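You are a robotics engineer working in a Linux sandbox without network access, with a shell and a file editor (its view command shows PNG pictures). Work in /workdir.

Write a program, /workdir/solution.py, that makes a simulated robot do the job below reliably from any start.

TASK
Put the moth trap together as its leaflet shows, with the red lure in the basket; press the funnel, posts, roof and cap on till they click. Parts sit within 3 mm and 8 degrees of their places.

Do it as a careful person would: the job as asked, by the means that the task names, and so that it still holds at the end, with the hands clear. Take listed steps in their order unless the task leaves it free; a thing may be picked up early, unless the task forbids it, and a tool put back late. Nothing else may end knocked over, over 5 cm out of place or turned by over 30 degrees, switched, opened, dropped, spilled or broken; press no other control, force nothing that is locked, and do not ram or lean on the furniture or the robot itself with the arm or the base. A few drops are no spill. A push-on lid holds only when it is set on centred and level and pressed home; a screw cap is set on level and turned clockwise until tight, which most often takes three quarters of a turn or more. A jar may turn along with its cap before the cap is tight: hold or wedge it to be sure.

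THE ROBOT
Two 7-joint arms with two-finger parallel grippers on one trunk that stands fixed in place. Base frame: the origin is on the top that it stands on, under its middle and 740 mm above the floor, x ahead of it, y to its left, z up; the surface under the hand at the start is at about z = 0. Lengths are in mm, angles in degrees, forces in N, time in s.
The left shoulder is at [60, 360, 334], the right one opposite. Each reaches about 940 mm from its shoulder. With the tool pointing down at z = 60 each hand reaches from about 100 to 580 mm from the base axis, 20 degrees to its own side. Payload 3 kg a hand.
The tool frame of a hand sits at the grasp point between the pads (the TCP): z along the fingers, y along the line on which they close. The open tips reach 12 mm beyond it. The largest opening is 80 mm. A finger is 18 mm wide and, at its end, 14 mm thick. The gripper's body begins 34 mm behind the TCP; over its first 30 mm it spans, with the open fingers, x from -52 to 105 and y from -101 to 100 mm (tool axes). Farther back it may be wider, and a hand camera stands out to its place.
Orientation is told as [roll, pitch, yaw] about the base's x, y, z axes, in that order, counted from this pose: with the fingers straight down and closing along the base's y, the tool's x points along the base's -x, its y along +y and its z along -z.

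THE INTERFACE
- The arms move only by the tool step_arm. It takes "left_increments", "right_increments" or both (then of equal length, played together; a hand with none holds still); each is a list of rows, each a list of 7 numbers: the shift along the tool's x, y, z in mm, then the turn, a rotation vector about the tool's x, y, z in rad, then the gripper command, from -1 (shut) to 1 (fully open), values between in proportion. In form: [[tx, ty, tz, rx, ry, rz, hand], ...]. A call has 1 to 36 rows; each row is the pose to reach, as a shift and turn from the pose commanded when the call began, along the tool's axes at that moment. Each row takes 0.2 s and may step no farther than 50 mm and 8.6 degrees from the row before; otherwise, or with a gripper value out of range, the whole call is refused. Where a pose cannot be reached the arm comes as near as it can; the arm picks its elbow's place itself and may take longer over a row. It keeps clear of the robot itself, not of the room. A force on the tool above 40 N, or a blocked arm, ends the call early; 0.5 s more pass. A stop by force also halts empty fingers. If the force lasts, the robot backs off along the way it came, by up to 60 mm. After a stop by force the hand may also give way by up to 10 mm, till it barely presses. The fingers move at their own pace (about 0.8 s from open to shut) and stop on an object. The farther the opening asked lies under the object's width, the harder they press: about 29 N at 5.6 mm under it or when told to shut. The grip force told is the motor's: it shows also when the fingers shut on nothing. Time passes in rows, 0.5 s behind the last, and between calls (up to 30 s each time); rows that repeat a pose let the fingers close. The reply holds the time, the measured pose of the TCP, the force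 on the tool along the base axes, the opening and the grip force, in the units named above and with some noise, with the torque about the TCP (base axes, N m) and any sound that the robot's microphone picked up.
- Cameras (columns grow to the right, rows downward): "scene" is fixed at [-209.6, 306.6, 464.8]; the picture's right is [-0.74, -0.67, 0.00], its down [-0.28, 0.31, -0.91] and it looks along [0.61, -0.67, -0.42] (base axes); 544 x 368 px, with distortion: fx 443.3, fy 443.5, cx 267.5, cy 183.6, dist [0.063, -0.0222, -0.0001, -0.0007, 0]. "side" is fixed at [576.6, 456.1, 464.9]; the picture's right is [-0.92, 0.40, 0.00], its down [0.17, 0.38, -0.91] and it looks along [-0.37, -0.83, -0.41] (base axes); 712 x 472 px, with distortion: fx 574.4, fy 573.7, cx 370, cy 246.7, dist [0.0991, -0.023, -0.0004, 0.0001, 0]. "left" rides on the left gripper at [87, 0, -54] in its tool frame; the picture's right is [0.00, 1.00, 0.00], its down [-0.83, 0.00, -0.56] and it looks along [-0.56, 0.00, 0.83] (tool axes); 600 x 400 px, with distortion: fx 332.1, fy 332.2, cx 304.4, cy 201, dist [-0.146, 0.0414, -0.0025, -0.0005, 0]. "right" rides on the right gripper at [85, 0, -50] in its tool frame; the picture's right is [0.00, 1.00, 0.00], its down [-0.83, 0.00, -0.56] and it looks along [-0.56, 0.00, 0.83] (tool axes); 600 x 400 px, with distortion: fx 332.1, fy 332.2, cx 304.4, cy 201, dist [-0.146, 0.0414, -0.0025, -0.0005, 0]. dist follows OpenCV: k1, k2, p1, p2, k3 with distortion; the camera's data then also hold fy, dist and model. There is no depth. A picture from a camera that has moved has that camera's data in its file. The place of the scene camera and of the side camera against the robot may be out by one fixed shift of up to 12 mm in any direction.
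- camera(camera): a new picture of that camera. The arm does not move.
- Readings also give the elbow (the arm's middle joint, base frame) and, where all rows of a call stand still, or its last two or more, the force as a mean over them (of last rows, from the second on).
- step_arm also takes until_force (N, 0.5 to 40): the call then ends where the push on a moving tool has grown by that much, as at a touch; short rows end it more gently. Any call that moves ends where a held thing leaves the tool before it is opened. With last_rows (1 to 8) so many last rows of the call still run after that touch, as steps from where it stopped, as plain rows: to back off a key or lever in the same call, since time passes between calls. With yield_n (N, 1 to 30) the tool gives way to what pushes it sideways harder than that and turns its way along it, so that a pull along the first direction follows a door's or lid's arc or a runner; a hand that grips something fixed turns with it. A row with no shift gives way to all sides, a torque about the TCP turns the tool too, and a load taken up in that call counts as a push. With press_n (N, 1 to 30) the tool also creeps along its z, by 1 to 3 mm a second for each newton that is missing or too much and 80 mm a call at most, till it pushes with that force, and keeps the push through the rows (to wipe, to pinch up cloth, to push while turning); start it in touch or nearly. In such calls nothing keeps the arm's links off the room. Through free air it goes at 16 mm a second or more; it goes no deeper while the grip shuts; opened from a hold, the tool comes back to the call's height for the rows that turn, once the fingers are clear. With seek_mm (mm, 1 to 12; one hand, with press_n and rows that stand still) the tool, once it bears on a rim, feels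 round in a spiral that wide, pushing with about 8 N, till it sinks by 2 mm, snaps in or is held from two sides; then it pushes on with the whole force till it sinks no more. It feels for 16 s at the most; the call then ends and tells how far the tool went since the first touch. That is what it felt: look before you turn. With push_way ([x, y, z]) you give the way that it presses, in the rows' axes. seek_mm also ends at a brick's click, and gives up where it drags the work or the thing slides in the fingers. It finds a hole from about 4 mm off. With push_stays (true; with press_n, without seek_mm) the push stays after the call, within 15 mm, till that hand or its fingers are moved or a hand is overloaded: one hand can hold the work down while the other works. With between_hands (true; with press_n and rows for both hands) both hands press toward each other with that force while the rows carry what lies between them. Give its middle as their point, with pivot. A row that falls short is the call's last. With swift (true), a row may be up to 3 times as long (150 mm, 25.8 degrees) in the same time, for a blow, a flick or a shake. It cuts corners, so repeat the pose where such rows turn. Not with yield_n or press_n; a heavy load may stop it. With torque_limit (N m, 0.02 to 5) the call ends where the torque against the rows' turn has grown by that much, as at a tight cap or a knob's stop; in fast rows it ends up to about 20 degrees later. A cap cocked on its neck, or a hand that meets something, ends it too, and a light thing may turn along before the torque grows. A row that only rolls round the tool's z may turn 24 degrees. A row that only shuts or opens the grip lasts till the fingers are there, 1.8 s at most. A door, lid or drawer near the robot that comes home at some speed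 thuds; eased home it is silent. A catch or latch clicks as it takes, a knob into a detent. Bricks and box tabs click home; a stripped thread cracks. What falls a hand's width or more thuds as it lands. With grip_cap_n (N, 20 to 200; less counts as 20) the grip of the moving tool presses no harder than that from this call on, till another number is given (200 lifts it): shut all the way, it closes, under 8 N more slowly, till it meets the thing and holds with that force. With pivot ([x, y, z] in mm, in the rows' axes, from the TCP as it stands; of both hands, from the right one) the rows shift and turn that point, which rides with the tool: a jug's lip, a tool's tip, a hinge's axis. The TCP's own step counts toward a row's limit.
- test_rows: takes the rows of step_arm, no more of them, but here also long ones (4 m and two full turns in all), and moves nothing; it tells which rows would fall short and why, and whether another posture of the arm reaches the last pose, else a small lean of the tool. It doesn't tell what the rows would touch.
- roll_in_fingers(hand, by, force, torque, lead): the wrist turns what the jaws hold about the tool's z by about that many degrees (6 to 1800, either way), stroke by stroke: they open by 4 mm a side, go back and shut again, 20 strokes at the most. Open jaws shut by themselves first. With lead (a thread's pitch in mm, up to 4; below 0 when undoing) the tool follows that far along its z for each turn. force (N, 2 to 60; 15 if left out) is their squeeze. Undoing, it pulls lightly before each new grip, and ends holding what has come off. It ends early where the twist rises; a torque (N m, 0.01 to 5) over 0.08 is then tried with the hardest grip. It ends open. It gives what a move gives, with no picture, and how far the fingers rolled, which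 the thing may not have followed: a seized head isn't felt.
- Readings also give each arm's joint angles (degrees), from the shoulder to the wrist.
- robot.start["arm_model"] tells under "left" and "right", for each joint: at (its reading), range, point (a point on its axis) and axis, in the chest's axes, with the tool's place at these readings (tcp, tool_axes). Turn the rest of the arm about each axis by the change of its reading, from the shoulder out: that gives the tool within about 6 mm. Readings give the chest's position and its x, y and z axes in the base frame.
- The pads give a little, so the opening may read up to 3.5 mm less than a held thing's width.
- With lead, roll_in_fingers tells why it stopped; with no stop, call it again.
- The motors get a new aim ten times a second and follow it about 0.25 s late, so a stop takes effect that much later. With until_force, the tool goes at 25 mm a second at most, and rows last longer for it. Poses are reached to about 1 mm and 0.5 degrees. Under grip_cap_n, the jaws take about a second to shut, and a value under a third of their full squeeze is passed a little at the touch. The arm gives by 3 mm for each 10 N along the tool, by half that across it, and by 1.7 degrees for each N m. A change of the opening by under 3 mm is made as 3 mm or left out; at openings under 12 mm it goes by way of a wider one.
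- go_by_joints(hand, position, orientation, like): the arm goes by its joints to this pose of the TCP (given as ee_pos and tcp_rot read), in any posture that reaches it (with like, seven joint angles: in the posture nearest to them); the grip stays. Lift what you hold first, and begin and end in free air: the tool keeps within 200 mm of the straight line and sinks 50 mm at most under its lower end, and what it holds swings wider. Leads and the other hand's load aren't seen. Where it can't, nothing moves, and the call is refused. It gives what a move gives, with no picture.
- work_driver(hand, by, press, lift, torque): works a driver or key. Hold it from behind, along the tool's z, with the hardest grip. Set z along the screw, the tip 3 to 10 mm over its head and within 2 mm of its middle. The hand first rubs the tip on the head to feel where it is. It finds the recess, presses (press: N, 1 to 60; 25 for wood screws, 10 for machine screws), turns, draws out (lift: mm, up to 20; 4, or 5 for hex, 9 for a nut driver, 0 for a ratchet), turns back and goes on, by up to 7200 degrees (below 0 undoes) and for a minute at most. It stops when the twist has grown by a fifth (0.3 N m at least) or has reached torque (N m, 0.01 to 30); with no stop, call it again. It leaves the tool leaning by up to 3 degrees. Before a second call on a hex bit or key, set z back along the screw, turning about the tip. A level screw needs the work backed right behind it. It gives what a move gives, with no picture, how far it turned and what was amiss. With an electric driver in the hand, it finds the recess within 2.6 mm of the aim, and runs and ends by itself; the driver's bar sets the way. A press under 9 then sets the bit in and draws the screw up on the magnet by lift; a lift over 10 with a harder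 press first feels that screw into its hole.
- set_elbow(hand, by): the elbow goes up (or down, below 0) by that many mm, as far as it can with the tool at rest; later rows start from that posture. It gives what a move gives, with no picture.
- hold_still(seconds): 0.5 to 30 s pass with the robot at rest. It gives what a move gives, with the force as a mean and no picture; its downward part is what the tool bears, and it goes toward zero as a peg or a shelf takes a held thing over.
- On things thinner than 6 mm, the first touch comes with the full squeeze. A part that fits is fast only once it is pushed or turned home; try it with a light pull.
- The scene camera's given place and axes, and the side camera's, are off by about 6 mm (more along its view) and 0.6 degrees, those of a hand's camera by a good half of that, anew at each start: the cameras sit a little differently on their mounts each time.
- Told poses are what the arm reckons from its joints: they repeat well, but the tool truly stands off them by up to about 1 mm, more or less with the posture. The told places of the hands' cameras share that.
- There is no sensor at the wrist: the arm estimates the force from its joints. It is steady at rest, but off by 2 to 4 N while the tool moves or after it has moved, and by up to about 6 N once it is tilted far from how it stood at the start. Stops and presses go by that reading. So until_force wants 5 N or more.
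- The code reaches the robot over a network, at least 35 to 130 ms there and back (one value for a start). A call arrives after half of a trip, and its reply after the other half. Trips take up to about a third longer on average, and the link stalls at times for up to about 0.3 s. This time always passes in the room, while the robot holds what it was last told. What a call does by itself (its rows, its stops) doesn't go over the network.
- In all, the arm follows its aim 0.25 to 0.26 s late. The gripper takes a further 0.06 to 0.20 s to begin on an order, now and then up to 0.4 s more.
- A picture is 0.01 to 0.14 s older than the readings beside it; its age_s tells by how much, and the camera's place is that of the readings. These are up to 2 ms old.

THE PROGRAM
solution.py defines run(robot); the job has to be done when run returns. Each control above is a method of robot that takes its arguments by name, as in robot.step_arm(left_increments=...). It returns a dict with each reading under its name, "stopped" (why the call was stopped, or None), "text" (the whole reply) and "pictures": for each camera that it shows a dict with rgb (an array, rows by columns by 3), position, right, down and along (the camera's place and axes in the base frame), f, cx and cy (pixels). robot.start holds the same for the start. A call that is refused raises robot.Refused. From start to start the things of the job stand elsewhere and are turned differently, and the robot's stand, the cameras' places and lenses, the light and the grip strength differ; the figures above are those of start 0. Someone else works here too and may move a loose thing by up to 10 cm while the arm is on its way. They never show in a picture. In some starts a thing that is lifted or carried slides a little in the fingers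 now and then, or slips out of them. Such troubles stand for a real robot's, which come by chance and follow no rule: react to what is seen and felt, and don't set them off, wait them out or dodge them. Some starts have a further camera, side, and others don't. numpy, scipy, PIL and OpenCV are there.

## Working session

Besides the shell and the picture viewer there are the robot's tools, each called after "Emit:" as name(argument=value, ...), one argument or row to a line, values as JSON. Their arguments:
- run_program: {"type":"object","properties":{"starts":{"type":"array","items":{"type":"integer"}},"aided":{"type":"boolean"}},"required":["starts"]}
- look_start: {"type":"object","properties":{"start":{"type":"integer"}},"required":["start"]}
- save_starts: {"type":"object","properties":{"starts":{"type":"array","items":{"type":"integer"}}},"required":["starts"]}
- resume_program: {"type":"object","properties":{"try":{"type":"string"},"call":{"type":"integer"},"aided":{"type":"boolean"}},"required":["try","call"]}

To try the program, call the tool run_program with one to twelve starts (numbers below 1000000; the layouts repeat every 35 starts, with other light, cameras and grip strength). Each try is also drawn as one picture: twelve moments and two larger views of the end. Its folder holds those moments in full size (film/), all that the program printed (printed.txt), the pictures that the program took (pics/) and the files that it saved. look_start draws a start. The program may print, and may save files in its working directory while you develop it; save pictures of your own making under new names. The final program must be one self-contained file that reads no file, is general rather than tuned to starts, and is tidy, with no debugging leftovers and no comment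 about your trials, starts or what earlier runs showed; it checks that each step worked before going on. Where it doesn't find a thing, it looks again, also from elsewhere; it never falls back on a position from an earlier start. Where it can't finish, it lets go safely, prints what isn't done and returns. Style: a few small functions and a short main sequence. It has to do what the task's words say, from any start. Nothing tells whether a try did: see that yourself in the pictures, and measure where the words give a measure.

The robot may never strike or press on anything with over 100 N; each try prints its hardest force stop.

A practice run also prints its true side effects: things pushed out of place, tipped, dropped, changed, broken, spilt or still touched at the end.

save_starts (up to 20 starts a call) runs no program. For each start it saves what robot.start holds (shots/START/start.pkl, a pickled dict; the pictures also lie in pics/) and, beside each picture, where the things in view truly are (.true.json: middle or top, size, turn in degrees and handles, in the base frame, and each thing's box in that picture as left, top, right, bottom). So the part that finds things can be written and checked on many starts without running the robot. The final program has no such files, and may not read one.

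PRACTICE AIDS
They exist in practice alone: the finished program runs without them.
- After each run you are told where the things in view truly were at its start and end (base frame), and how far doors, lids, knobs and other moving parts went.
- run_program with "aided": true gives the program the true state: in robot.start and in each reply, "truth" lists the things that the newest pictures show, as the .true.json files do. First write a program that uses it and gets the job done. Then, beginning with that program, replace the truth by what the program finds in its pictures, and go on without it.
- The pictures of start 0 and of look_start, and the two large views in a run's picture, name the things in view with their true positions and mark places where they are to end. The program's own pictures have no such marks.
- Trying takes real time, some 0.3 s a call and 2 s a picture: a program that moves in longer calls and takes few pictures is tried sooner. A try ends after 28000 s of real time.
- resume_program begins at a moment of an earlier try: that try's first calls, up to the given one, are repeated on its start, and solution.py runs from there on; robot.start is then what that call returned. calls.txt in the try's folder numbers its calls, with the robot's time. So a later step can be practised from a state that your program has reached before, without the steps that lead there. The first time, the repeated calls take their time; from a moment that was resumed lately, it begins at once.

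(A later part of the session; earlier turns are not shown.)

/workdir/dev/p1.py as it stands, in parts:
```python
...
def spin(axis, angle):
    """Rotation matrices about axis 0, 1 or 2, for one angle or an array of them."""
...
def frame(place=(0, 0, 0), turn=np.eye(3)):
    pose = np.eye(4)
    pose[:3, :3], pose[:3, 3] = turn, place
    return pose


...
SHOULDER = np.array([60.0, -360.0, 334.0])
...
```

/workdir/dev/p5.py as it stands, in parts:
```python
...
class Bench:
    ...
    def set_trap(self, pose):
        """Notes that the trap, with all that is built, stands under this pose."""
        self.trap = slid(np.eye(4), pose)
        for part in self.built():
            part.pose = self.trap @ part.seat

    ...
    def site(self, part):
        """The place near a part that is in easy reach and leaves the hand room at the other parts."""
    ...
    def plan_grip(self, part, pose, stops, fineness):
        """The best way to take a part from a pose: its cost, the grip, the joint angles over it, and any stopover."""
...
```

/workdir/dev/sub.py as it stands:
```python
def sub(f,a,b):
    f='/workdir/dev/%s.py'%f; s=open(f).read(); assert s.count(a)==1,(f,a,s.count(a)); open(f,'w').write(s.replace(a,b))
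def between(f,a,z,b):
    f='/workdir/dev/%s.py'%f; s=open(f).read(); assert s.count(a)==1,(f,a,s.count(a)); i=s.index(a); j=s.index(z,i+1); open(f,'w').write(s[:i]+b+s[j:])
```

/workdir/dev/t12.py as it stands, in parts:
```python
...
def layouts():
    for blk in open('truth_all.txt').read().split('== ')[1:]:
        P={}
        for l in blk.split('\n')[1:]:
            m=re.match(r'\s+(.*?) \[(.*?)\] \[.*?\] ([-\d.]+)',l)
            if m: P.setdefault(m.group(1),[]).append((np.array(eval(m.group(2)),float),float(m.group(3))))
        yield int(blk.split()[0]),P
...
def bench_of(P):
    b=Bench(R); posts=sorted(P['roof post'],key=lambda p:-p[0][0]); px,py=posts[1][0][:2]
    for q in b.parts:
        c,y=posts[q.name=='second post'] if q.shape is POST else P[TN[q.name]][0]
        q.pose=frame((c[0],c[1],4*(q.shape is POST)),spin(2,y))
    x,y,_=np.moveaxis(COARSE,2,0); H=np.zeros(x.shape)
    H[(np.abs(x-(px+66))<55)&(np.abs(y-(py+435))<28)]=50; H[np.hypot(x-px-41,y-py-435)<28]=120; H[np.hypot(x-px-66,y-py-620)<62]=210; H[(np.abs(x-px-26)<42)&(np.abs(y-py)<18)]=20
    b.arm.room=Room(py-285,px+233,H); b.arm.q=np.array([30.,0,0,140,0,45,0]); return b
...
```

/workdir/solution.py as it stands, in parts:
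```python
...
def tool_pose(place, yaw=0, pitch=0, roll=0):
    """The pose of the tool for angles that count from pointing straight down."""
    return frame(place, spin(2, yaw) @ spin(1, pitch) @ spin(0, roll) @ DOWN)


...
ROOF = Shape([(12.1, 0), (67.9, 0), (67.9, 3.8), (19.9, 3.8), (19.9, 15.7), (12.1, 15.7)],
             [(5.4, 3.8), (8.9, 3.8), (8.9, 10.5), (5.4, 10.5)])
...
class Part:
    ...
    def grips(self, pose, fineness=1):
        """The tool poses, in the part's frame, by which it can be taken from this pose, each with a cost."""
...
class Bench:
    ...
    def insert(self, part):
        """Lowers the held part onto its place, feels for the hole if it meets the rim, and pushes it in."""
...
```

View /workdir/v/a.png

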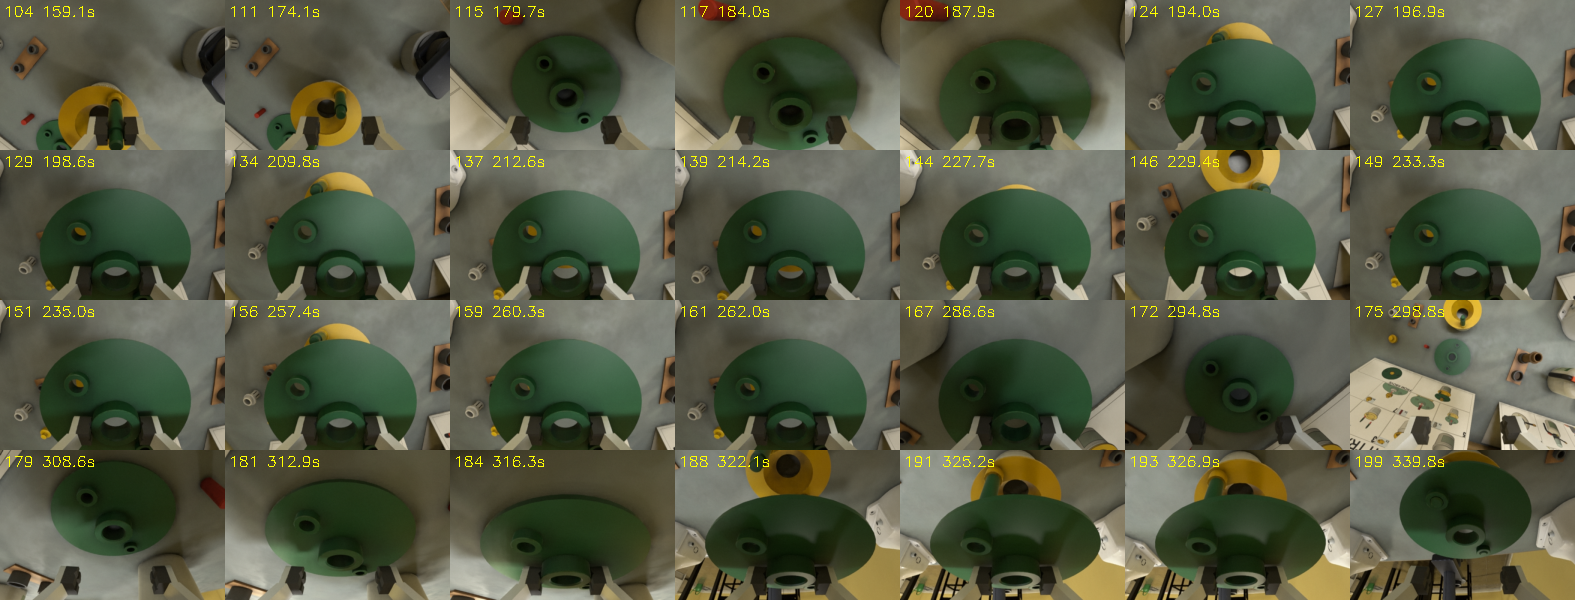

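View /workdir/v/b.png

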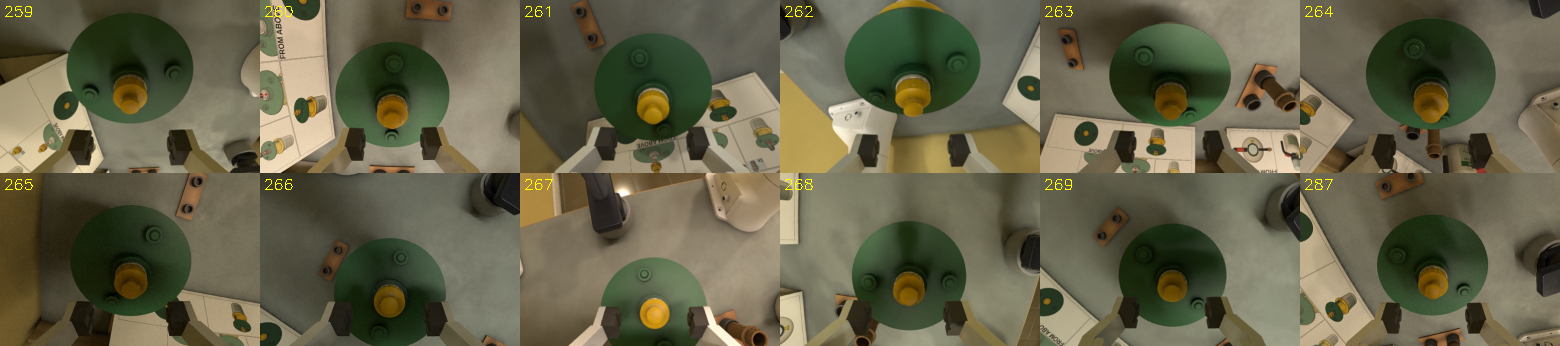

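```bash
cd /workdir; cat dev/t12.py; cat dev/off.py | head -30
```

```text
# offline planning study: python3 dev/t12.py mode layouts
from lib import *
import lib,re,pickle
lib.TRACE=lambda *a:None; lib.LOG=lambda *a:None
class R: start=pickle.load(open('shots/0/start.pkl','rb'))
def layouts():
    for blk in open('truth_all.txt').read().split('== ')[1:]:
        P={}
        for l in blk.split('\n')[1:]:
            m=re.match(r'\s+(.*?) \[(.*?)\] \[.*?\] ([-\d.]+)',l)
            if m: P.setdefault(m.group(1),[]).append((np.array(eval(m.group(2)),float),float(m.group(3))))
        yield int(blk.split()[0]),P
TN={'bucket':'trap bucket','funnel':'trap funnel','roof':'trap roof','basket':'lure basket','red lure':'red lure','first post':'roof post','second post':'roof post','cap':'basket cap'}
def bench_of(P):
    b=Bench(R); posts=sorted(P['roof post'],key=lambda p:-p[0][0]); px,py=posts[1][0][:2]
    for q in b.parts:
        c,y=posts[q.name=='second post'] if q.shape is POST else P[TN[q.name]][0]
        q.pose=frame((c[0],c[1],4*(q.shape is POST)),spin(2,y))
    x,y,_=np.moveaxis(COARSE,2,0); H=np.zeros(x.shape)
    H[(np.abs(x-(px+66))<55)&(np.abs(y-(py+435))<28)]=50; H[np.hypot(x-px-41,y-py-435)<28]=120; H[np.hypot(x-px-66,y-py-620)<62]=210; H[(np.abs(x-px-26)<42)&(np.abs(y-py)<18)]=20
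    b.arm.room=Room(py-285,px+233,H); b.arm.q=np.array([30.,0,0,140,0,45,0]); return b
if __name__=='__main__':
  for n,P in layouts():
    if len(sys.argv)>2 and n not in eval(sys.argv[2]): continue
    t0=time.time(); b=bench_of(P); bk=b.parts[0]; old=bk.pose[:3,3].copy(); out=[]
    site=b.site(bk)
    if np.linalg.norm(site[:3,3]-old)>12:
        c,g,q,_=b.plan_grip(bk,bk.pose,[(site,0)],1); out.append('buc %.0f%s'%(c,'NONE' if q is None else 'F'*int(abs(q[4])>90))); bk.pose=site
    bk.placed=True; b.set_trap(bk.pose)
    for part in b.parts[1:]:
        b.arm.opening=part.opening
        for sp,fi in ((22,1),(12,3)):
            b.arm.opening=part.opening=part.width+sp; c,g,q,_=b.plan_grip(part,part.pose,[],fi)
            if g is not None and b.arm.clearance(q[None])[0]>10: break
        if fi>1: out.append('FINE gap %s'%(q is not None and b.arm.clearance(q[None]).round()))
        out.append('%s %s'%(part.name[:3],'NONE' if q is None else '%3.0f p%-2.0f%s'%(c,180-tilt_of(g),'F' if abs(q[4])>90 else ' ')))
        part.placed=True; b.set_trap(b.trap)
    print('%2d'%n,old[:2].astype(int),'->',bk.pose[:2,3].astype(int),'|'.join(out),'%.0fs'%(time.time()-t0),flush=True)
# rebuild a Bench from a logged picture
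from lib import *
import lib,pickle
lib.TRACE=lambda *a:None
class R: start=pickle.load(open('/workdir/shots/0/start.pkl','rb'))
def bench_at(p):
    b=Bench(R); b.mount,b.told_mount,b.grey,b.trap,b.hold=p['mount'],p['told'],p['grey'],p['trap'],p['hold']
    for q,(n,pose,placed,seat) in zip(b.parts,p['state']): q.pose,q.placed=pose,placed
    b.held=next((q for q in b.parts if q.name==p['held']),None); b.arm.room.wall,b.arm.room.leaflet=p['room']; b.arm.room=Room(*p['room'],np.zeros(COARSE.shape[:2])); b.arm.q=p['q']; b.arm.opening=p['opening']
    return b
def view_of(p):
    tool=camera_pose(p)@inv(p['told']); return View(p,tool@p['mount'],tool,p['opening'])
def part_of(b,n): return next(q for q in b.parts if q.name.startswith(n))
```

```bash
cd /workdir; cat > dev/t31.py <<'EOF'
# signed pitch of the planned roof grip, for several trap turns, with a penalty per degree of camera-high pitch
from t12 import *
from multiprocessing import Pool
def job(a):
    n,P=a; out='%2d'%n
    for pen in (0,1.0):
        b=bench_of(P); bk=b.parts[0]; bk.pose=b.site(bk); roof=b.parts[4]
        g0=roof.grips
        roof.grips=lambda pose,f=1:[(g,c+pen*max(0,np.degrees(np.arcsin(g[2,0])))) for g,c in g0(pose,f)]
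        for p in b.parts[:4]: p.placed=True
        b.arm.opening=roof.opening; out+=' |'
        for yaw in (0,45,90,135):
            b.set_trap(frame(bk.pose[:3,3],spin(2,yaw)))
            c,g,q,_=b.plan_grip(roof,roof.pose,[],1)
            out+=' NONE   ' if g is None else ' %3.0f:%+3.0f%s'%(c,np.degrees(np.arcsin(g[2,0])),'F' if abs(q[4])>90 else ' ')
    return out+' reach %.0f'%np.linalg.norm(bk.pose[:2,3]-SHOULDER[:2])
if __name__=='__main__':
    with Pool(2) as pool: print('\n'.join(pool.map(job,list(layouts()),1)))
EOF
python3 dev/t31.py
```

```text
 0 |   9:+12    9:+12   10:+12    9:+12  |  10:-12   10:-12   11:-12   11:-12  reach 310
 1 |   4: +0    4: +0    4: +0    4: +0  |   4: +0    4: +0    4: +0    4: +0  reach 370
 2 |   9:+12    8:+12    9:+12    9:+12  |  10:-12   10:-12   11: +0   11:-12  reach 327
 3 |   4: +0    4: +0    3: +0    3: +0  |   4: +0    4: +0    3: +0    3: +0  reach 406
 4 |   8: +0    8: +0    8: +0    8: +0  |   8: +0    8: +0    8: +0    8: +0  reach 334
 5 |   4: +0    4: +0    4: +0    7: +0  |   4: +0    4: +0    4: +0    7: +0  reach 360
 6 |   4: +0    3: +0    4: +0    3: +0  |   4: +0    3: +0    4: +0    3: +0  reach 415
 7 |  16:+24   13:-12   10:-12   15:+24  |  20:-24   13:-12   10:-12   20:-24  reach 305
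 8 |   5: +0    8: +0    6: +0    5: +0  |   5: +0    8: +0    6: +0    5: +0  reach 353
 9 |  10:-12   14:+24   15:-12   10:-12  |  10:-12   17:-12   15:-12   10:-12  reach 318
10 |   4: +0    4: +0    4: +0    3: +0  |   4: +0    4: +0    4: +0    3: +0  reach 412
11 |   4: +0    4: +0    5: +0    4: +0  |   4: +0    4: +0    5: +0    4: +0  reach 469
12 |   8:+12    8:+12    9:+12   11: +0  |  10:-12   10:-12   10:-12   11: +0  reach 327
13 |   5: +0    8: +0    6: +0    5: +0  |   5: +0    8: +0    6: +0    5: +0  reach 346
14 |   9: +0    8: +0    9: +0    9: +0  |   9: +0    8: +0    9: +0    9: +0  reach 333
15 |   5: +0    4: +0    6: +0    6: +0  |   5: +0    4: +0    6: +0    6: +0  reach 395
16 |   3: +0    4: +0    4: +0    3: +0  |   3: +0    4: +0    4: +0    3: +0  reach 420
17 |   9:+12    9:+12    8:+12    9:+12  |  11:-12   10:-12   10:-12   11:-12  reach 321
18 |  10:-12   10:-12   10:-12   10: +0  |  10:-12   10:-12   10:-12   10: +0  reach 347
19 |   9:+12    9:+12    4: +0    4: +0  |  10: +0   10: +0    4: +0    4: +0  reach 393
20 |   8: +0    8:+12    9:+12    8: +0  |   8: +0    9: +0    9: +0    8: +0  reach 336
21 |   8: +0    9:+12    8: +0    8: +0  |   8: +0   10:-12    8: +0    8: +0  reach 334
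22 |   5: +0    4: +0    5: +0    5: +0  |   5: +0    4: +0    5: +0    5: +0  reach 354
23 |   4: +0    5: +0    9:-12    7: +0  |   4: +0    5: +0    9:-12    7: +0  reach 453
24 |   9:+12    8:+12    8:+12    8:+12  |  10:-12   10:-12   10:-12   10:-12  reach 329
25 |   4: +0    4: +0    4: +0    4: +0  |   4: +0    4: +0    4: +0    4: +0  reach 426
26 |   9:+12    9:+12    9:+12    9:+12  |  11:-12   11:-12   11:-12   11:-12  reach 311
27 |   8: +0    8: +0    8: +0    8: +0  |   8: +0    8: +0    8: +0    8: +0  reach 336
28 |   4: +0    4: +0    4: +0    4: +0  |   4: +0    4: +0    4: +0    4: +0  reach 415
29 |   7: +0    7: +0    7: +0    7: +0  |   7: +0    7: +0    7: +0    7: +0  reach 336
30 |  10:+12    9:+12    9:+12    9:+12  |  11:-12   11:-12   11:-12   11:-12  reach 320
31 |   9:+12    9:+12   10:+12   10:+12  |  11:-12   11:-12   12:-12   11:-12  reach 312
32 |   5: +0    5: +0    7: +0    7: +0  |   5: +0    5: +0    7: +0    7: +0  reach 386
33 |   4: +0    4: +0    4: +0    4: +0  |   4: +0    4: +0    4: +0    4: +0  reach 421
34 |   4: +0    4: +0    5: +0    5: +0  |   4: +0    4: +0    5: +0    5: +0  reach 369
```

```bash
cd /workdir && cmp solution.py dev/final_v3.py && echo same && grep -n "def grips" -A48 dev/p5.py && cat dev/t31.py && cat dev/final.sh
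```

```text
same
61:    def grips(self, pose, fineness=1):
62-        """The tool poses, in the part's frame, by which it can be taken from this pose, each with a cost."""
63-        if self.shape is BUCKET:
64-            turns = [(around, yaw, 0) for around in ALL_ROUND for yaw in (90, 270)]
65-        elif self.shape is FUNNEL:
66-            turns = [(around, yaw + skew, abs(skew) / 4)
67-                     for around in (0, 180) for yaw in (90, 270) for skew in range(-60, 61, 20)]
68-        elif self.shape is ROOF:
69-            turns = [(0, yaw + skew, 0) for yaw in (0, 180) for skew in range(-45, 46, 15)]
70-        else:
71-            turns = [(0, yaw, 0) for yaw in range(0, 360, 15 // fineness)]
72-        grips = []
73-        for (around, yaw, cost), pitch in product(turns, range(-180, 180, 12 // fineness)):
74-            height = self.tips + 9 * spin(1, abs(pitch))[0].sum() if abs(pitch) < 100 else 6
75-            pads = pose @ frame(turn=spin(2, around)) @ tool_pose((self.off, 0, height), yaw, pitch)
76-            tool = pads @ frame((0, 0, -PAD_MIDDLE))
77-            if steep(tool) and (level_jaws(tool) or tilt_of(pose) < 45):
78-                lift = max(0, self.bottom(pose) + 1.5 - fingertip(tool))
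79-                grip = frame((0, 0, -0.7 * lift)) @ inv(pose) @ raised(tool, lift)
80-                grips.append((grip, cost + 0.35 * min(abs(pitch), 100)))
81-        return grips
82-
83-    def low(self, hold):
84-        """How low its foot gets on the trap while it is held: the fingers cannot follow the lure into the basket."""
85-        return self.rim + 5 - fingertip(inv(hold)) if self.shape is LURE else self.seat[2, 3]
86-
87-    def over_seat(self, trap, foot):
88-        """Its pose over its place on the trap, with its foot at this height."""
89-        return trap @ frame((*self.seat[:2, 3], foot))
90-
91-    def forget(self):
92-        """Notes that it is not where it was thought to be."""
93-        self.was_at.append(self.middle(self.pose)[:2])
94-        self.pose = None
95-
96-    def doubt(self, place):
97-        """How much it speaks against a place that it is far from where the part was, or has been tried."""
98-        trail = np.linspace(self.was_at[:1], self.was_at[-1:], 10) if self.was_at else place[:2]
99-        away = norm(trail - place[:2], axis=-1).min()
100-        return max(0, away - 110) / 2000 + 0.06 * sum(norm(place - tried) < 20 for tried in self.not_at)
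101-
102-    def body(self):
103-        return self.shape, self.pose
104-
105-    def cylinders(self):
106-        """Upright cylinders (x, y, radius, top) that cover the part."""
107-        radius, height = self.shape.radius, self.shape.height
108-        if tilt_of(self.pose) > 10:
109-            return [(x, y, r, z + r) for x, y, z, r in self.balls(self.pose)]
# signed pitch of the planned roof grip, for several trap turns, with a penalty per degree of camera-high pitch
from t12 import *
from multiprocessing import Pool
def job(a):
    n,P=a; out='%2d'%n
    for pen in (0,1.0):
        b=bench_of(P); bk=b.parts[0]; bk.pose=b.site(bk); roof=b.parts[4]
        g0=roof.grips
        roof.grips=lambda pose,f=1:[(g,c+pen*max(0,np.degrees(np.arcsin(g[2,0])))) for g,c in g0(pose,f)]
        for p in b.parts[:4]: p.placed=True
        b.arm.opening=roof.opening; out+=' |'
        for yaw in (0,45,90,135):
            b.set_trap(frame(bk.pose[:3,3],spin(2,yaw)))
            c,g,q,_=b.plan_grip(roof,roof.pose,[],1)
            out+=' NONE   ' if g is None else ' %3.0f:%+3.0f%s'%(c,np.degrees(np.arcsin(g[2,0])),'F' if abs(q[4])>90 else ' ')
    return out+' reach %.0f'%np.linalg.norm(bk.pose[:2,3]-SHOULDER[:2])
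if __name__=='__main__':
    with Pool(2) as pool: print('\n'.join(pool.map(job,list(layouts()),1)))
cd /workdir; cat dev/p1.py dev/p2.py dev/p3.py dev/p4.py dev/p5.py | grep -v "#dev$" > ${1:-solution.py}; python3 -m py_compile ${1:-solution.py}
```

```bash
cd /workdir/dev && python3 - <<'E'
from sub import sub
sub('p5',"""                grips.append((grip, cost + 0.35 * min(abs(pitch), 100)))
""","""                hides = max(pitch, 0) if self.shape is ROOF else 0  # held so, the roof hides the posts from the camera
                grips.append((grip, cost + hides + 0.35 * min(abs(pitch), 100)))
""")
E
cd /workdir; grep -n "def tool_pose" -A6 dev/p*.py; sh dev/final.sh; diff dev/final_v3.py solution.py; awk 'length>120' solution.py
cd dev; python3 - <<'E'
import sys; sys.path.insert(0,'..')
import numpy as np
from solution import *
for yaw in (0,180,45):
  for p in (-24,12,24):
    g=tool_pose((0,0,0),yaw,p); print(yaw,p,np.degrees(np.arcsin(g[2,0])).round(1))
E
```

```text
dev/p1.py:76:def tool_pose(place, yaw=0, pitch=0, roll=0):
dev/p1.py-77-    """The pose of the tool for angles that count from pointing straight down."""
dev/p1.py-78-    return frame(place, spin(2, yaw) @ spin(1, pitch) @ spin(0, roll) @ DOWN)
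dev/p1.py-79-
dev/p1.py-80-
dev/p1.py-81-SHOULDER = np.array([60.0, -360.0, 334.0])
dev/p1.py-82-UPPER_ARM, FOREARM, HAND = np.array([82.5, 0, 316]), np.array([-82.5, 0, 384]), np.array([-88.0, 0, 207])
772c772,773
<                 grips.append((grip, cost + 0.35 * min(abs(pitch), 100)))
---
>                 hides = max(pitch, 0) if self.shape is ROOF else 0  # held so, the roof hides the posts from the camera
>                 grips.append((grip, cost + hides + 0.35 * min(abs(pitch), 100)))
0 -24 -24.0
0 12 12.0
0 24 24.0
180 -24 -24.0
180 12 12.0
180 24 24.0
45 -24 -24.0
45 12 12.0
45 24 24.0
```

```bash
cd /workdir && cp solution.py dev/final_v4.py
```

```text
(no output)
```

Emit:
run_program(
  starts=[280,282,322,289,292,297,304,271,275,276,270,272],
  aided=false,
)

```text
start 280: the program ran to its end; ended at 338 s after 209 calls; force stops 0; side effects: none; picture: runs/031_start280/film.png
truly, at the start (base frame, mm): trap bucket middle [241.0, -199.0, 43.0], turned 17.0 degrees; lure basket middle [350.0, -177.0, 22.0], turned 113.0 degrees; red lure middle [376.0, -252.0, 16.0], turned -115.0 degrees; trap funnel middle [265.0, -11.0, 22.0], turned 19.0 degrees; roof post middle [288.0, -300.0, 39.0], turned -90.0 degrees; roof post middle [340.0, -300.0, 39.0], turned -90.0 degrees; trap roof middle [427.0, -47.0, 9.0], turned -94.0 degrees; basket cap middle [464.0, -365.0, 13.0], turned 59.0 degrees; leaflet middle [615.0, -200.0, 133.0], turned -90.0 degrees; cracked barrel middle [329.0, 135.0, 58.0], turned -90.0 degrees
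truly, at the end (base frame, mm): trap bucket middle [363.0, -443.0, 43.0], turned -29.0 degrees; lure basket middle [363.0, -443.0, 155.0], turned 69.0 degrees; red lure middle [364.0, -444.0, 154.0], turned -164.0 degrees; trap funnel middle [363.0, -443.0, 81.0], turned -14.0 degrees; roof post middle [407.0, -454.0, 124.0], turned -137.0 degrees; roof post middle [318.0, -432.0, 124.0], turned 166.0 degrees; trap roof middle [363.0, -443.0, 155.0], turned 166.0 degrees; basket cap middle [363.0, -443.0, 180.0], turned 31.0 degrees; dosing cup middle [354.0, 320.0, 185.0], turned -90.0 degrees; lock ring middle [354.0, 320.0, 159.0], turned -90.0 degrees; leaflet middle [615.0, -200.0, 133.0], turned -90.0 degrees; hand sprayer middle [354.0, 319.0, 79.0], turned -90.0 degrees
The trap is together.

start 282: the program ran to its end; ended at 379 s after 217 calls; force stops 0; side effects: none; picture: runs/031_start282/film.png
truly, at the start (base frame, mm): trap bucket middle [307.0, -203.0, 43.0], turned 13.0 degrees; lure basket middle [144.0, -461.0, 22.0], turned -30.0 degrees; red lure middle [280.0, -467.0, 16.0], turned -21.0 degrees; trap funnel middle [140.0, 16.0, 22.0], turned -64.0 degrees; roof post middle [238.0, -300.0, 39.0], turned -90.0 degrees; roof post middle [290.0, -300.0, 39.0], turned -90.0 degrees; trap roof middle [379.0, -26.0, 9.0], turned -89.0 degrees; basket cap middle [201.0, -233.0, 13.0], turned -15.0 degrees; leaflet middle [565.0, -200.0, 133.0], turned -90.0 degrees
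truly, at the end (base frame, mm): trap bucket middle [383.0, -374.0, 43.0], turned -28.0 degrees; lure basket middle [383.0, -374.0, 155.0], turned -61.0 degrees; red lure middle [384.0, -372.0, 154.0], turned 81.0 degrees; trap funnel middle [383.0, -374.0, 81.0], turned -154.0 degrees; roof post middle [342.0, -394.0, 124.0], turned -170.0 degrees; roof post middle [424.0, -353.0, 124.0], turned -103.0 degrees; trap roof middle [383.0, -374.0, 155.0], turned 26.0 degrees; basket cap middle [383.0, -374.0, 180.0], turned 14.0 degrees; leaflet middle [565.0, -200.0, 133.0], turned -90.0 degrees; hand sprayer middle [304.0, 319.0, 79.0], turned -90.0 degrees; leaflet middle [563.0, 320.0, 133.0], turned -90.0 degrees
The trap is together.

start 322: the program ran to its end; ended at 392 s after 248 calls; force stops 0; side effects: none; picture: runs/031_start322/film.png
truly, at the start (base frame, mm): trap bucket middle [182.0, -161.0, 43.0], turned -171.0 degrees; lure basket middle [376.0, -241.0, 22.0], turned -167.0 degrees; red lure middle [273.0, -417.0, 16.0], turned -177.0 degrees; trap funnel middle [182.0, -7.0, 22.0], turned -13.0 degrees; roof post middle [238.0, -250.0, 39.0], turned -90.0 degrees; roof post middle [290.0, -250.0, 39.0], turned -90.0 degrees; trap roof middle [354.0, -51.0, 9.0], turned -72.0 degrees; basket cap middle [395.0, -430.0, 13.0], turned 178.0 degrees; leaflet middle [565.0, -150.0, 133.0], turned -90.0 degrees
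truly, at the end (base frame, mm): trap bucket middle [246.0, -115.0, 43.0], turned -155.0 degrees; lure basket middle [247.0, -114.0, 155.0], turned -127.0 degrees; red lure middle [247.0, -115.0, 154.0], turned 157.0 degrees; trap funnel middle [246.0, -115.0, 81.0], turned -42.0 degrees; roof post middle [212.0, -85.0, 124.0], turned 2.0 degrees; roof post middle [280.0, -146.0, 124.0], turned -105.0 degrees; trap roof middle [246.0, -115.0, 155.0], turned -42.0 degrees; basket cap middle [247.0, -114.0, 180.0], turned -134.0 degrees; dosing cup middle [304.0, 370.0, 185.0], turned -90.0 degrees; leaflet middle [566.0, -150.0, 133.0], turned -90.0 degrees; lock ring middle [304.0, 370.0, 159.0], turned -90.0 degrees; hand sprayer middle [304.0, 369.0, 79.0], turned -90.0 degrees; leaflet middle [563.0, 370.0, 133.0], turned -90.0 degrees
Again, as the part slipped out of the fingers
The trap is together.

start 289: the program ran to its end; ended at 366 s after 236 calls; force stops 0; side effects: none; picture: runs/031_start289/film.png
truly, at the start (base frame, mm): trap bucket middle [241.0, -343.0, 43.0], turned -169.0 degrees; lure basket middle [107.0, -486.0, 22.0], turned -100.0 degrees; red lure middle [394.0, -440.0, 16.0], turned 103.0 degrees; trap funnel middle [175.0, -179.0, 22.0], turned -145.0 degrees; roof post middle [288.0, -450.0, 39.0], turned -90.0 degrees; roof post middle [340.0, -450.0, 39.0], turned -90.0 degrees; trap roof middle [405.0, -280.0, 9.0], turned -90.0 degrees; basket cap middle [386.0, -548.0, 13.0], turned -117.0 degrees; dosing cup middle [354.0, 170.0, 185.0], turned -90.0 degrees; lock ring middle [354.0, 170.0, 159.0], turned -90.0 degrees; cracked barrel middle [329.0, -15.0, 58.0], turned -90.0 degrees; leaflet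 middle [613.0, 170.0, 133.0], turned -90.0 degrees; hand sprayer middle [354.0, 169.0, 79.0], turned -90.0 degrees; leaflet middle [620.0, -348.0, 133.0], turned -91.0 degrees
truly, at the end (base frame, mm): trap bucket middle [438.0, -134.0, 43.0], turned 179.0 degrees; lure basket middle [439.0, -134.0, 155.0], turned -100.0 degrees; red lure middle [438.0, -134.0, 154.0], turned -44.0 degrees; trap funnel middle [438.0, -134.0, 81.0], turned -164.0 degrees; roof post middle [394.0, -147.0, 124.0], turned -106.0 degrees; roof post middle [482.0, -122.0, 124.0], turned 73.0 degrees; trap roof middle [438.0, -134.0, 155.0], turned -164.0 degrees; basket cap middle [439.0, -134.0, 180.0], turned -52.0 degrees; dosing cup middle [354.0, 170.0, 185.0], turned -90.0 degrees; leaflet middle [620.0, -348.0, 133.0], turned -91.0 degrees; lock ring middle [354.0, 170.0, 159.0], turned -90.0 degrees; cracked barrel middle [329.0, -15.0, 58.0], turned -90.0 degrees
Again, as the part slipped out of the fingers
Again, as the part slipped out of the fingers
The trap is together.

start 292: the program ran to its end; ended at 327 s after 210 calls; force stops 0; side effects: none; picture: runs/031_start292/film.png
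truly, at the start (base frame, mm): trap bucket middle [204.0, -224.0, 43.0], turned 168.0 degrees; lure basket middle [439.0, -212.0, 22.0], turned 54.0 degrees; red lure middle [462.0, -319.0, 16.0], turned 152.0 degrees; trap funnel middle [251.0, 13.0, 22.0], turned -172.0 degrees; roof post middle [288.0, -250.0, 39.0], turned -90.0 degrees; roof post middle [340.0, -250.0, 39.0], turned -90.0 degrees; trap roof middle [417.0, -48.0, 9.0], turned -101.0 degrees; basket cap middle [415.0, -346.0, 13.0], turned -138.0 degrees; leaflet middle [620.0, -158.0, 133.0], turned -90.0 degrees; cracked barrel middle [329.0, 185.0, 58.0], turned -90.0 degrees
truly, at the end (base frame, mm): trap bucket middle [283.0, -122.0, 43.0], turned 165.0 degrees; lure basket middle [284.0, -121.0, 155.0], turned 100.0 degrees; red lure middle [282.0, -121.0, 154.0], turned -160.0 degrees; trap funnel middle [283.0, -122.0, 81.0], turned 62.0 degrees; roof post middle [305.0, -81.0, 124.0], turned -74.0 degrees; roof post middle [262.0, -162.0, 124.0], turned -83.0 degrees; trap roof middle [283.0, -122.0, 155.0], turned -118.0 degrees; basket cap middle [284.0, -121.0, 180.0], turned -97.0 degrees; leaflet middle [620.0, -158.0, 133.0], turned -90.0 degrees; leaflet middle [613.0, 370.0, 133.0], turned -90.0 degrees
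The trap is together.

start 297: the program ran to its end; ended at 311 s after 208 calls; force stops 0; side effects: none; picture: runs/031_start297/film.png
truly, at the start (base frame, mm): trap bucket middle [211.0, -136.0, 43.0], turned -66.0 degrees; lure basket middle [289.0, -320.0, 22.0], turned -94.0 degrees; red lure middle [361.0, -166.0, 16.0], turned -173.0 degrees; trap funnel middle [125.0, 20.0, 22.0], turned -87.0 degrees; roof post middle [238.0, -250.0, 39.0], turned -90.0 degrees; roof post middle [290.0, -250.0, 39.0], turned -90.0 degrees; trap roof middle [366.0, -67.0, 9.0], turned -92.0 degrees; basket cap middle [375.0, -305.0, 13.0], turned -99.0 degrees; leaflet middle [565.0, -149.0, 133.0], turned -90.0 degrees; cracked barrel middle [279.0, 185.0, 58.0], turned -90.0 degrees
truly, at the end (base frame, mm): trap bucket middle [227.0, -85.0, 43.0], turned -67.0 degrees; lure basket middle [227.0, -84.0, 155.0], turned -63.0 degrees; red lure middle [227.0, -83.0, 154.0], turned -112.0 degrees; trap funnel middle [227.0, -85.0, 81.0], turned -108.0 degrees; roof post middle [212.0, -128.0, 124.0], turned -122.0 degrees; roof post middle [241.0, -41.0, 124.0], turned -16.0 degrees; trap roof middle [227.0, -85.0, 155.0], turned -108.0 degrees; basket cap middle [227.0, -84.0, 180.0], turned -71.0 degrees; leaflet middle [565.0, -149.0, 133.0], turned -90.0 degrees; hand sprayer middle [304.0, 369.0, 79.0], turned -90.0 degrees; leaflet middle [563.0, 370.0, 133.0], turned -90.0 degrees
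The trap is together.

start 304: the program ran to its end; ended at 343 s after 215 calls; force stops 1, the hardest at 40 N; side effects: none; picture: runs/031_start304/film.png
truly, at the start (base frame, mm): trap bucket middle [214.0, -136.0, 43.0], turned 147.0 degrees; lure basket middle [426.0, -241.0, 22.0], turned -72.0 degrees; red lure middle [461.0, -374.0, 16.0], turned -12.0 degrees; trap funnel middle [191.0, 18.0, 22.0], turned -9.0 degrees; roof post middle [288.0, -250.0, 39.0], turned -90.0 degrees; roof post middle [340.0, -250.0, 39.0], turned -90.0 degrees; trap roof middle [418.0, -80.0, 9.0], turned -85.0 degrees; basket cap middle [305.0, -375.0, 13.0], turned -19.0 degrees; leaflet middle [616.0, -139.0, 133.0], turned -89.0 degrees; cracked barrel middle [329.0, 185.0, 58.0], turned -90.0 degrees
truly, at the end (base frame, mm): trap bucket middle [271.0, -107.0, 43.0], turned -179.0 degrees; lure basket middle [272.0, -106.0, 155.0], turned -90.0 degrees; red lure middle [270.0, -107.0, 154.0], turned 34.0 degrees; trap funnel middle [271.0, -107.0, 81.0], turned 89.0 degrees; roof post middle [270.0, -153.0, 124.0], turned -109.0 degrees; roof post middle [272.0, -61.0, 124.0], turned 0.0 degrees; trap roof middle [271.0, -107.0, 155.0], turned -92.0 degrees; basket cap middle [272.0, -106.0, 180.0], turned -8.0 degrees; dosing cup middle [354.0, 370.0, 185.0], turned -90.0 degrees; lock ring middle [354.0, 370.0, 159.0], turned -90.0 degrees; hand sprayer middle [354.0, 369.0, 79.0], turned -90.0 degrees; leaflet middle [616.0, -139.0, 133.0], turned -89.0 degrees; leaflet middle [613.0, 370.0, 133.0], turned -90.0 degrees
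Again, as the part slipped out of the fingers
The trap is together.

start 271: the program ran to its end; ended at 323 s after 208 calls; force stops 0; side effects: none; picture: runs/031_start271/film.png
truly, at the start (base frame, mm): trap bucket middle [266.0, -340.0, 43.0], turned 161.0 degrees; lure basket middle [193.0, -145.0, 22.0], turned -103.0 degrees; red lure middle [277.0, -189.0, 16.0], turned -103.0 degrees; trap funnel middle [186.0, 1.0, 22.0], turned 82.0 degrees; roof post middle [288.0, -250.0, 39.0], turned -90.0 degrees; roof post middle [340.0, -250.0, 39.0], turned -90.0 degrees; trap roof middle [430.0, -48.0, 9.0], turned -89.0 degrees; basket cap middle [439.0, -289.0, 13.0], turned 65.0 degrees; leaflet middle [615.0, -150.0, 133.0], turned -90.0 degrees
truly, at the end (base frame, mm): trap bucket middle [393.0, -395.0, 43.0], turned 133.0 degrees; lure basket middle [394.0, -395.0, 155.0], turned -163.0 degrees; red lure middle [392.0, -396.0, 154.0], turned -146.0 degrees; trap funnel middle [393.0, -395.0, 81.0], turned 2.0 degrees; roof post middle [347.0, -397.0, 124.0], turned -93.0 degrees; roof post middle [439.0, -394.0, 124.0], turned -93.0 degrees; trap roof middle [393.0, -395.0, 155.0], turned -178.0 degrees; basket cap middle [394.0, -395.0, 180.0], turned 6.0 degrees; dosing cup middle [354.0, 370.0, 185.0], turned -90.0 degrees; lock ring middle [354.0, 370.0, 159.0], turned -90.0 degrees; hand sprayer middle [354.0, 369.0, 79.0], turned -90.0 degrees; leaflet middle [615.0, -150.0, 133.0], turned -90.0 degrees; leaflet middle [613.0, 370.0, 133.0], turned -90.0 degrees
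The trap is together.

start 275: the program ran to its end; ended at 304 s after 200 calls; force stops 0; side effects: none; picture: runs/031_start275/film.png
truly, at the start (base frame, mm): trap bucket middle [329.0, -145.0, 43.0], turned -89.0 degrees; lure basket middle [234.0, -219.0, 22.0], turned 106.0 degrees; red lure middle [437.0, -227.0, 16.0], turned -126.0 degrees; trap funnel middle [213.0, 60.0, 22.0], turned 163.0 degrees; roof post middle [288.0, -250.0, 39.0], turned -90.0 degrees; roof post middle [340.0, -250.0, 39.0], turned -90.0 degrees; trap roof middle [416.0, 18.0, 9.0], turned -95.0 degrees; basket cap middle [352.0, -357.0, 13.0], turned 60.0 degrees; leaflet middle [615.0, -181.0, 133.0], turned -90.0 degrees; cracked barrel middle [329.0, 185.0, 58.0], turned -90.0 degrees; dosing cup middle [354.0, 370.0, 185.0], turned -90.0 degrees
truly, at the end (base frame, mm): trap bucket middle [200.0, -67.0, 43.0], turned -73.0 degrees; lure basket middle [200.0, -67.0, 155.0], turned 79.0 degrees; red lure middle [199.0, -67.0, 154.0], turned -49.0 degrees; trap funnel middle [200.0, -67.0, 81.0], turned 75.0 degrees; roof post middle [212.0, -23.0, 124.0], turned -122.0 degrees; roof post middle [188.0, -111.0, 124.0], turned -153.0 degrees; trap roof middle [200.0, -67.0, 155.0], turned 75.0 degrees; basket cap middle [200.0, -67.0, 180.0], turned 121.0 degrees; dosing cup middle [354.0, 370.0, 185.0], turned -90.0 degrees; lock ring middle [354.0, 370.0, 159.0], turned -90.0 degrees; leaflet middle [615.0, -181.0, 133.0], turned -90.0 degrees; hand sprayer middle [354.0, 369.0, 79.0], turned -90.0 degrees; leaflet middle [613.0, 370.0, 133.0], turned -90.0 degrees
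The trap is together.

start 276: the program ran to its end; ended at 340 s after 208 calls; force stops 0; side effects: none; picture: runs/031_start276/film.png
truly, at the start (base frame, mm): trap bucket middle [231.0, -206.0, 43.0], turned 7.0 degrees; lure basket middle [134.0, -200.0, 22.0], turned -145.0 degrees; red lure middle [338.0, -363.0, 16.0], turned 169.0 degrees; trap funnel middle [159.0, -22.0, 22.0], turned -30.0 degrees; roof post middle [238.0, -350.0, 39.0], turned -90.0 degrees; roof post middle [290.0, -350.0, 39.0], turned -90.0 degrees; trap roof middle [376.0, -92.0, 9.0], turned -90.0 degrees; basket cap middle [403.0, -318.0, 13.0], turned 43.0 degrees; leaflet middle [565.0, -250.0, 133.0], turned -90.0 degrees; leaflet middle [563.0, 270.0, 133.0], turned -90.0 degrees; dosing cup middle [304.0, 270.0, 185.0], turned -90.0 degrees; cracked barrel middle [279.0, 85.0, 58.0], turned -90.0 degrees; lock ring middle [304.0, 270.0, 159.0], turned -90.0 degrees
truly, at the end (base frame, mm): trap bucket middle [347.0, -495.0, 43.0], turned 1.0 degrees; lure basket middle [348.0, -495.0, 155.0], turned -130.0 degrees; red lure middle [346.0, -495.0, 154.0], turned 110.0 degrees; trap funnel middle [347.0, -495.0, 81.0], turned -44.0 degrees; roof post middle [314.0, -463.0, 124.0], turned -92.0 degrees; roof post middle [380.0, -527.0, 124.0], turned -96.0 degrees; trap roof middle [347.0, -495.0, 155.0], turned -44.0 degrees; basket cap middle [348.0, -495.0, 180.0], turned -13.0 degrees; dosing cup middle [304.0, 270.0, 185.0], turned -90.0 degrees; leaflet middle [565.0, -250.0, 133.0], turned -90.0 degrees; lock ring middle [304.0, 270.0, 159.0], turned -90.0 degrees; hand sprayer middle [304.0, 269.0, 79.0], turned -90.0 degrees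; leaflet middle [563.0, 270.0, 133.0], turned -90.0 degrees
The trap is together.

start 270: the program ran to its end; ended at 357 s after 223 calls; force stops 0; side effects: none; picture: runs/031_start270/film.png
truly, at the start (base frame, mm): trap bucket middle [323.0, -263.0, 43.0], turned -80.0 degrees; lure basket middle [350.0, -410.0, 22.0], turned -132.0 degrees; red lure middle [227.0, -256.0, 16.0], turned -108.0 degrees; trap funnel middle [235.0, -71.0, 22.0], turned 125.0 degrees; roof post middle [288.0, -350.0, 39.0], turned -90.0 degrees; roof post middle [340.0, -350.0, 39.0], turned -90.0 degrees; trap roof middle [434.0, -49.0, 9.0], turned -89.0 degrees; basket cap middle [187.0, -324.0, 13.0], turned 41.0 degrees; leaflet middle [615.0, -250.0, 133.0], turned -90.0 degrees; cracked barrel middle [329.0, 85.0, 58.0], turned -90.0 degrees; leaflet middle [613.0, 270.0, 133.0], turned -90.0 degrees
truly, at the end (base frame, mm): trap bucket middle [191.0, 49.0, 43.0], turned 88.0 degrees; lure basket middle [192.0, 50.0, 155.0], turned -57.0 degrees; red lure middle [192.0, 49.0, 154.0], turned -169.0 degrees; trap funnel middle [191.0, 49.0, 81.0], turned -149.0 degrees; roof post middle [152.0, 26.0, 124.0], turned -111.0 degrees; roof post middle [231.0, 73.0, 124.0], turned -88.0 degrees; trap roof middle [191.0, 49.0, 155.0], turned 31.0 degrees; basket cap middle [192.0, 50.0, 180.0], turned -4.0 degrees; lock ring middle [354.0, 270.0, 159.0], turned -90.0 degrees; cracked barrel middle [329.0, 85.0, 58.0], turned -90.0 degrees; hand sprayer middle [354.0, 269.0, 79.0], turned -90.0 degrees; leaflet middle [615.0, -250.0, 133.0], turned -90.0 degrees
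The trap is together.

start 272: the program ran to its end; ended at 312 s after 208 calls; force stops 0; side effects: none; picture: runs/031_start272/film.png
truly, at the start (base frame, mm): trap bucket middle [339.0, -390.0, 43.0], turned 58.0 degrees; lure basket middle [209.0, -171.0, 22.0], turned -14.0 degrees; red lure middle [145.0, -245.0, 16.0], turned 31.0 degrees; trap funnel middle [250.0, 47.0, 22.0], turned 41.0 degrees; roof post middle [288.0, -250.0, 39.0], turned -90.0 degrees; roof post middle [340.0, -250.0, 39.0], turned -90.0 degrees; trap roof middle [418.0, 35.0, 9.0], turned -91.0 degrees; basket cap middle [206.0, -247.0, 13.0], turned 163.0 degrees; leaflet middle [615.0, -150.0, 133.0], turned -90.0 degrees; cracked barrel middle [329.0, 185.0, 58.0], turned -90.0 degrees
truly, at the end (base frame, mm): trap bucket middle [399.0, -358.0, 43.0], turned 87.0 degrees; lure basket middle [399.0, -357.0, 155.0], turned -58.0 degrees; red lure middle [400.0, -356.0, 154.0], turned 76.0 degrees; trap funnel middle [399.0, -358.0, 81.0], turned -151.0 degrees; roof post middle [439.0, -336.0, 124.0], turned 159.0 degrees; roof post middle [358.0, -380.0, 124.0], turned 162.0 degrees; trap roof middle [399.0, -358.0, 155.0], turned -151.0 degrees; basket cap middle [399.0, -357.0, 180.0], turned 128.0 degrees; dosing cup middle [354.0, 370.0, 185.0], turned -90.0 degrees; lock ring middle [354.0, 370.0, 159.0], turned -90.0 degrees; hand sprayer middle [354.0, 369.0, 79.0], turned -90.0 degrees; leaflet middle [615.0, -150.0, 133.0], turned -90.0 degrees; leaflet middle [613.0, 370.0, 133.0], turned -90.0 degrees
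The trap is together.
```

```bash
cd /workdir; grep -n -i -B4 -A5 "stop\|force" runs/031_start304/calls.txt | grep -v until_force | cut -c1-220 | head -60; cat runs/031_start304/printed.txt; cat dev/ps.py
```

```text
Again, as the part slipped out of the fingers
The trap is together.
# ps.py run first_call last_call ncol width out  : sheet of a final-build run's pictures, labelled by call
import glob,cv2,sys,numpy as np
def items(run,a,b):
    fs=sorted(glob.glob('/workdir/runs/%s/pics/*_right.png'%run))[1:]
    cams=[l.split() for l in open('/workdir/runs/%s/calls.txt'%run) if 'camera' in l]
    return [(f,'%s %ss'%(c[0],c[1])) for f,c in zip(fs,cams) if a<=int(c[0])<=b]
def sheet(items,n,w,out):
    ims=[]
    for f,c in items:
        im=cv2.resize(cv2.imread(f),(w,w*2//3),interpolation=cv2.INTER_AREA); cv2.putText(im,c,(3,16),0,.5,(0,255,255),1); ims.append(im)
    while len(ims)%n: ims.append(ims[0]*0)
    cv2.imwrite(out,np.vstack([np.hstack(ims[i:i+n]) for i in range(0,len(ims),n)]))
if __name__=='__main__':
    sheet(items(sys.argv[1],int(sys.argv[2]),int(sys.argv[3])),int(sys.argv[4]),int(sys.argv[5]),sys.argv[6])
```

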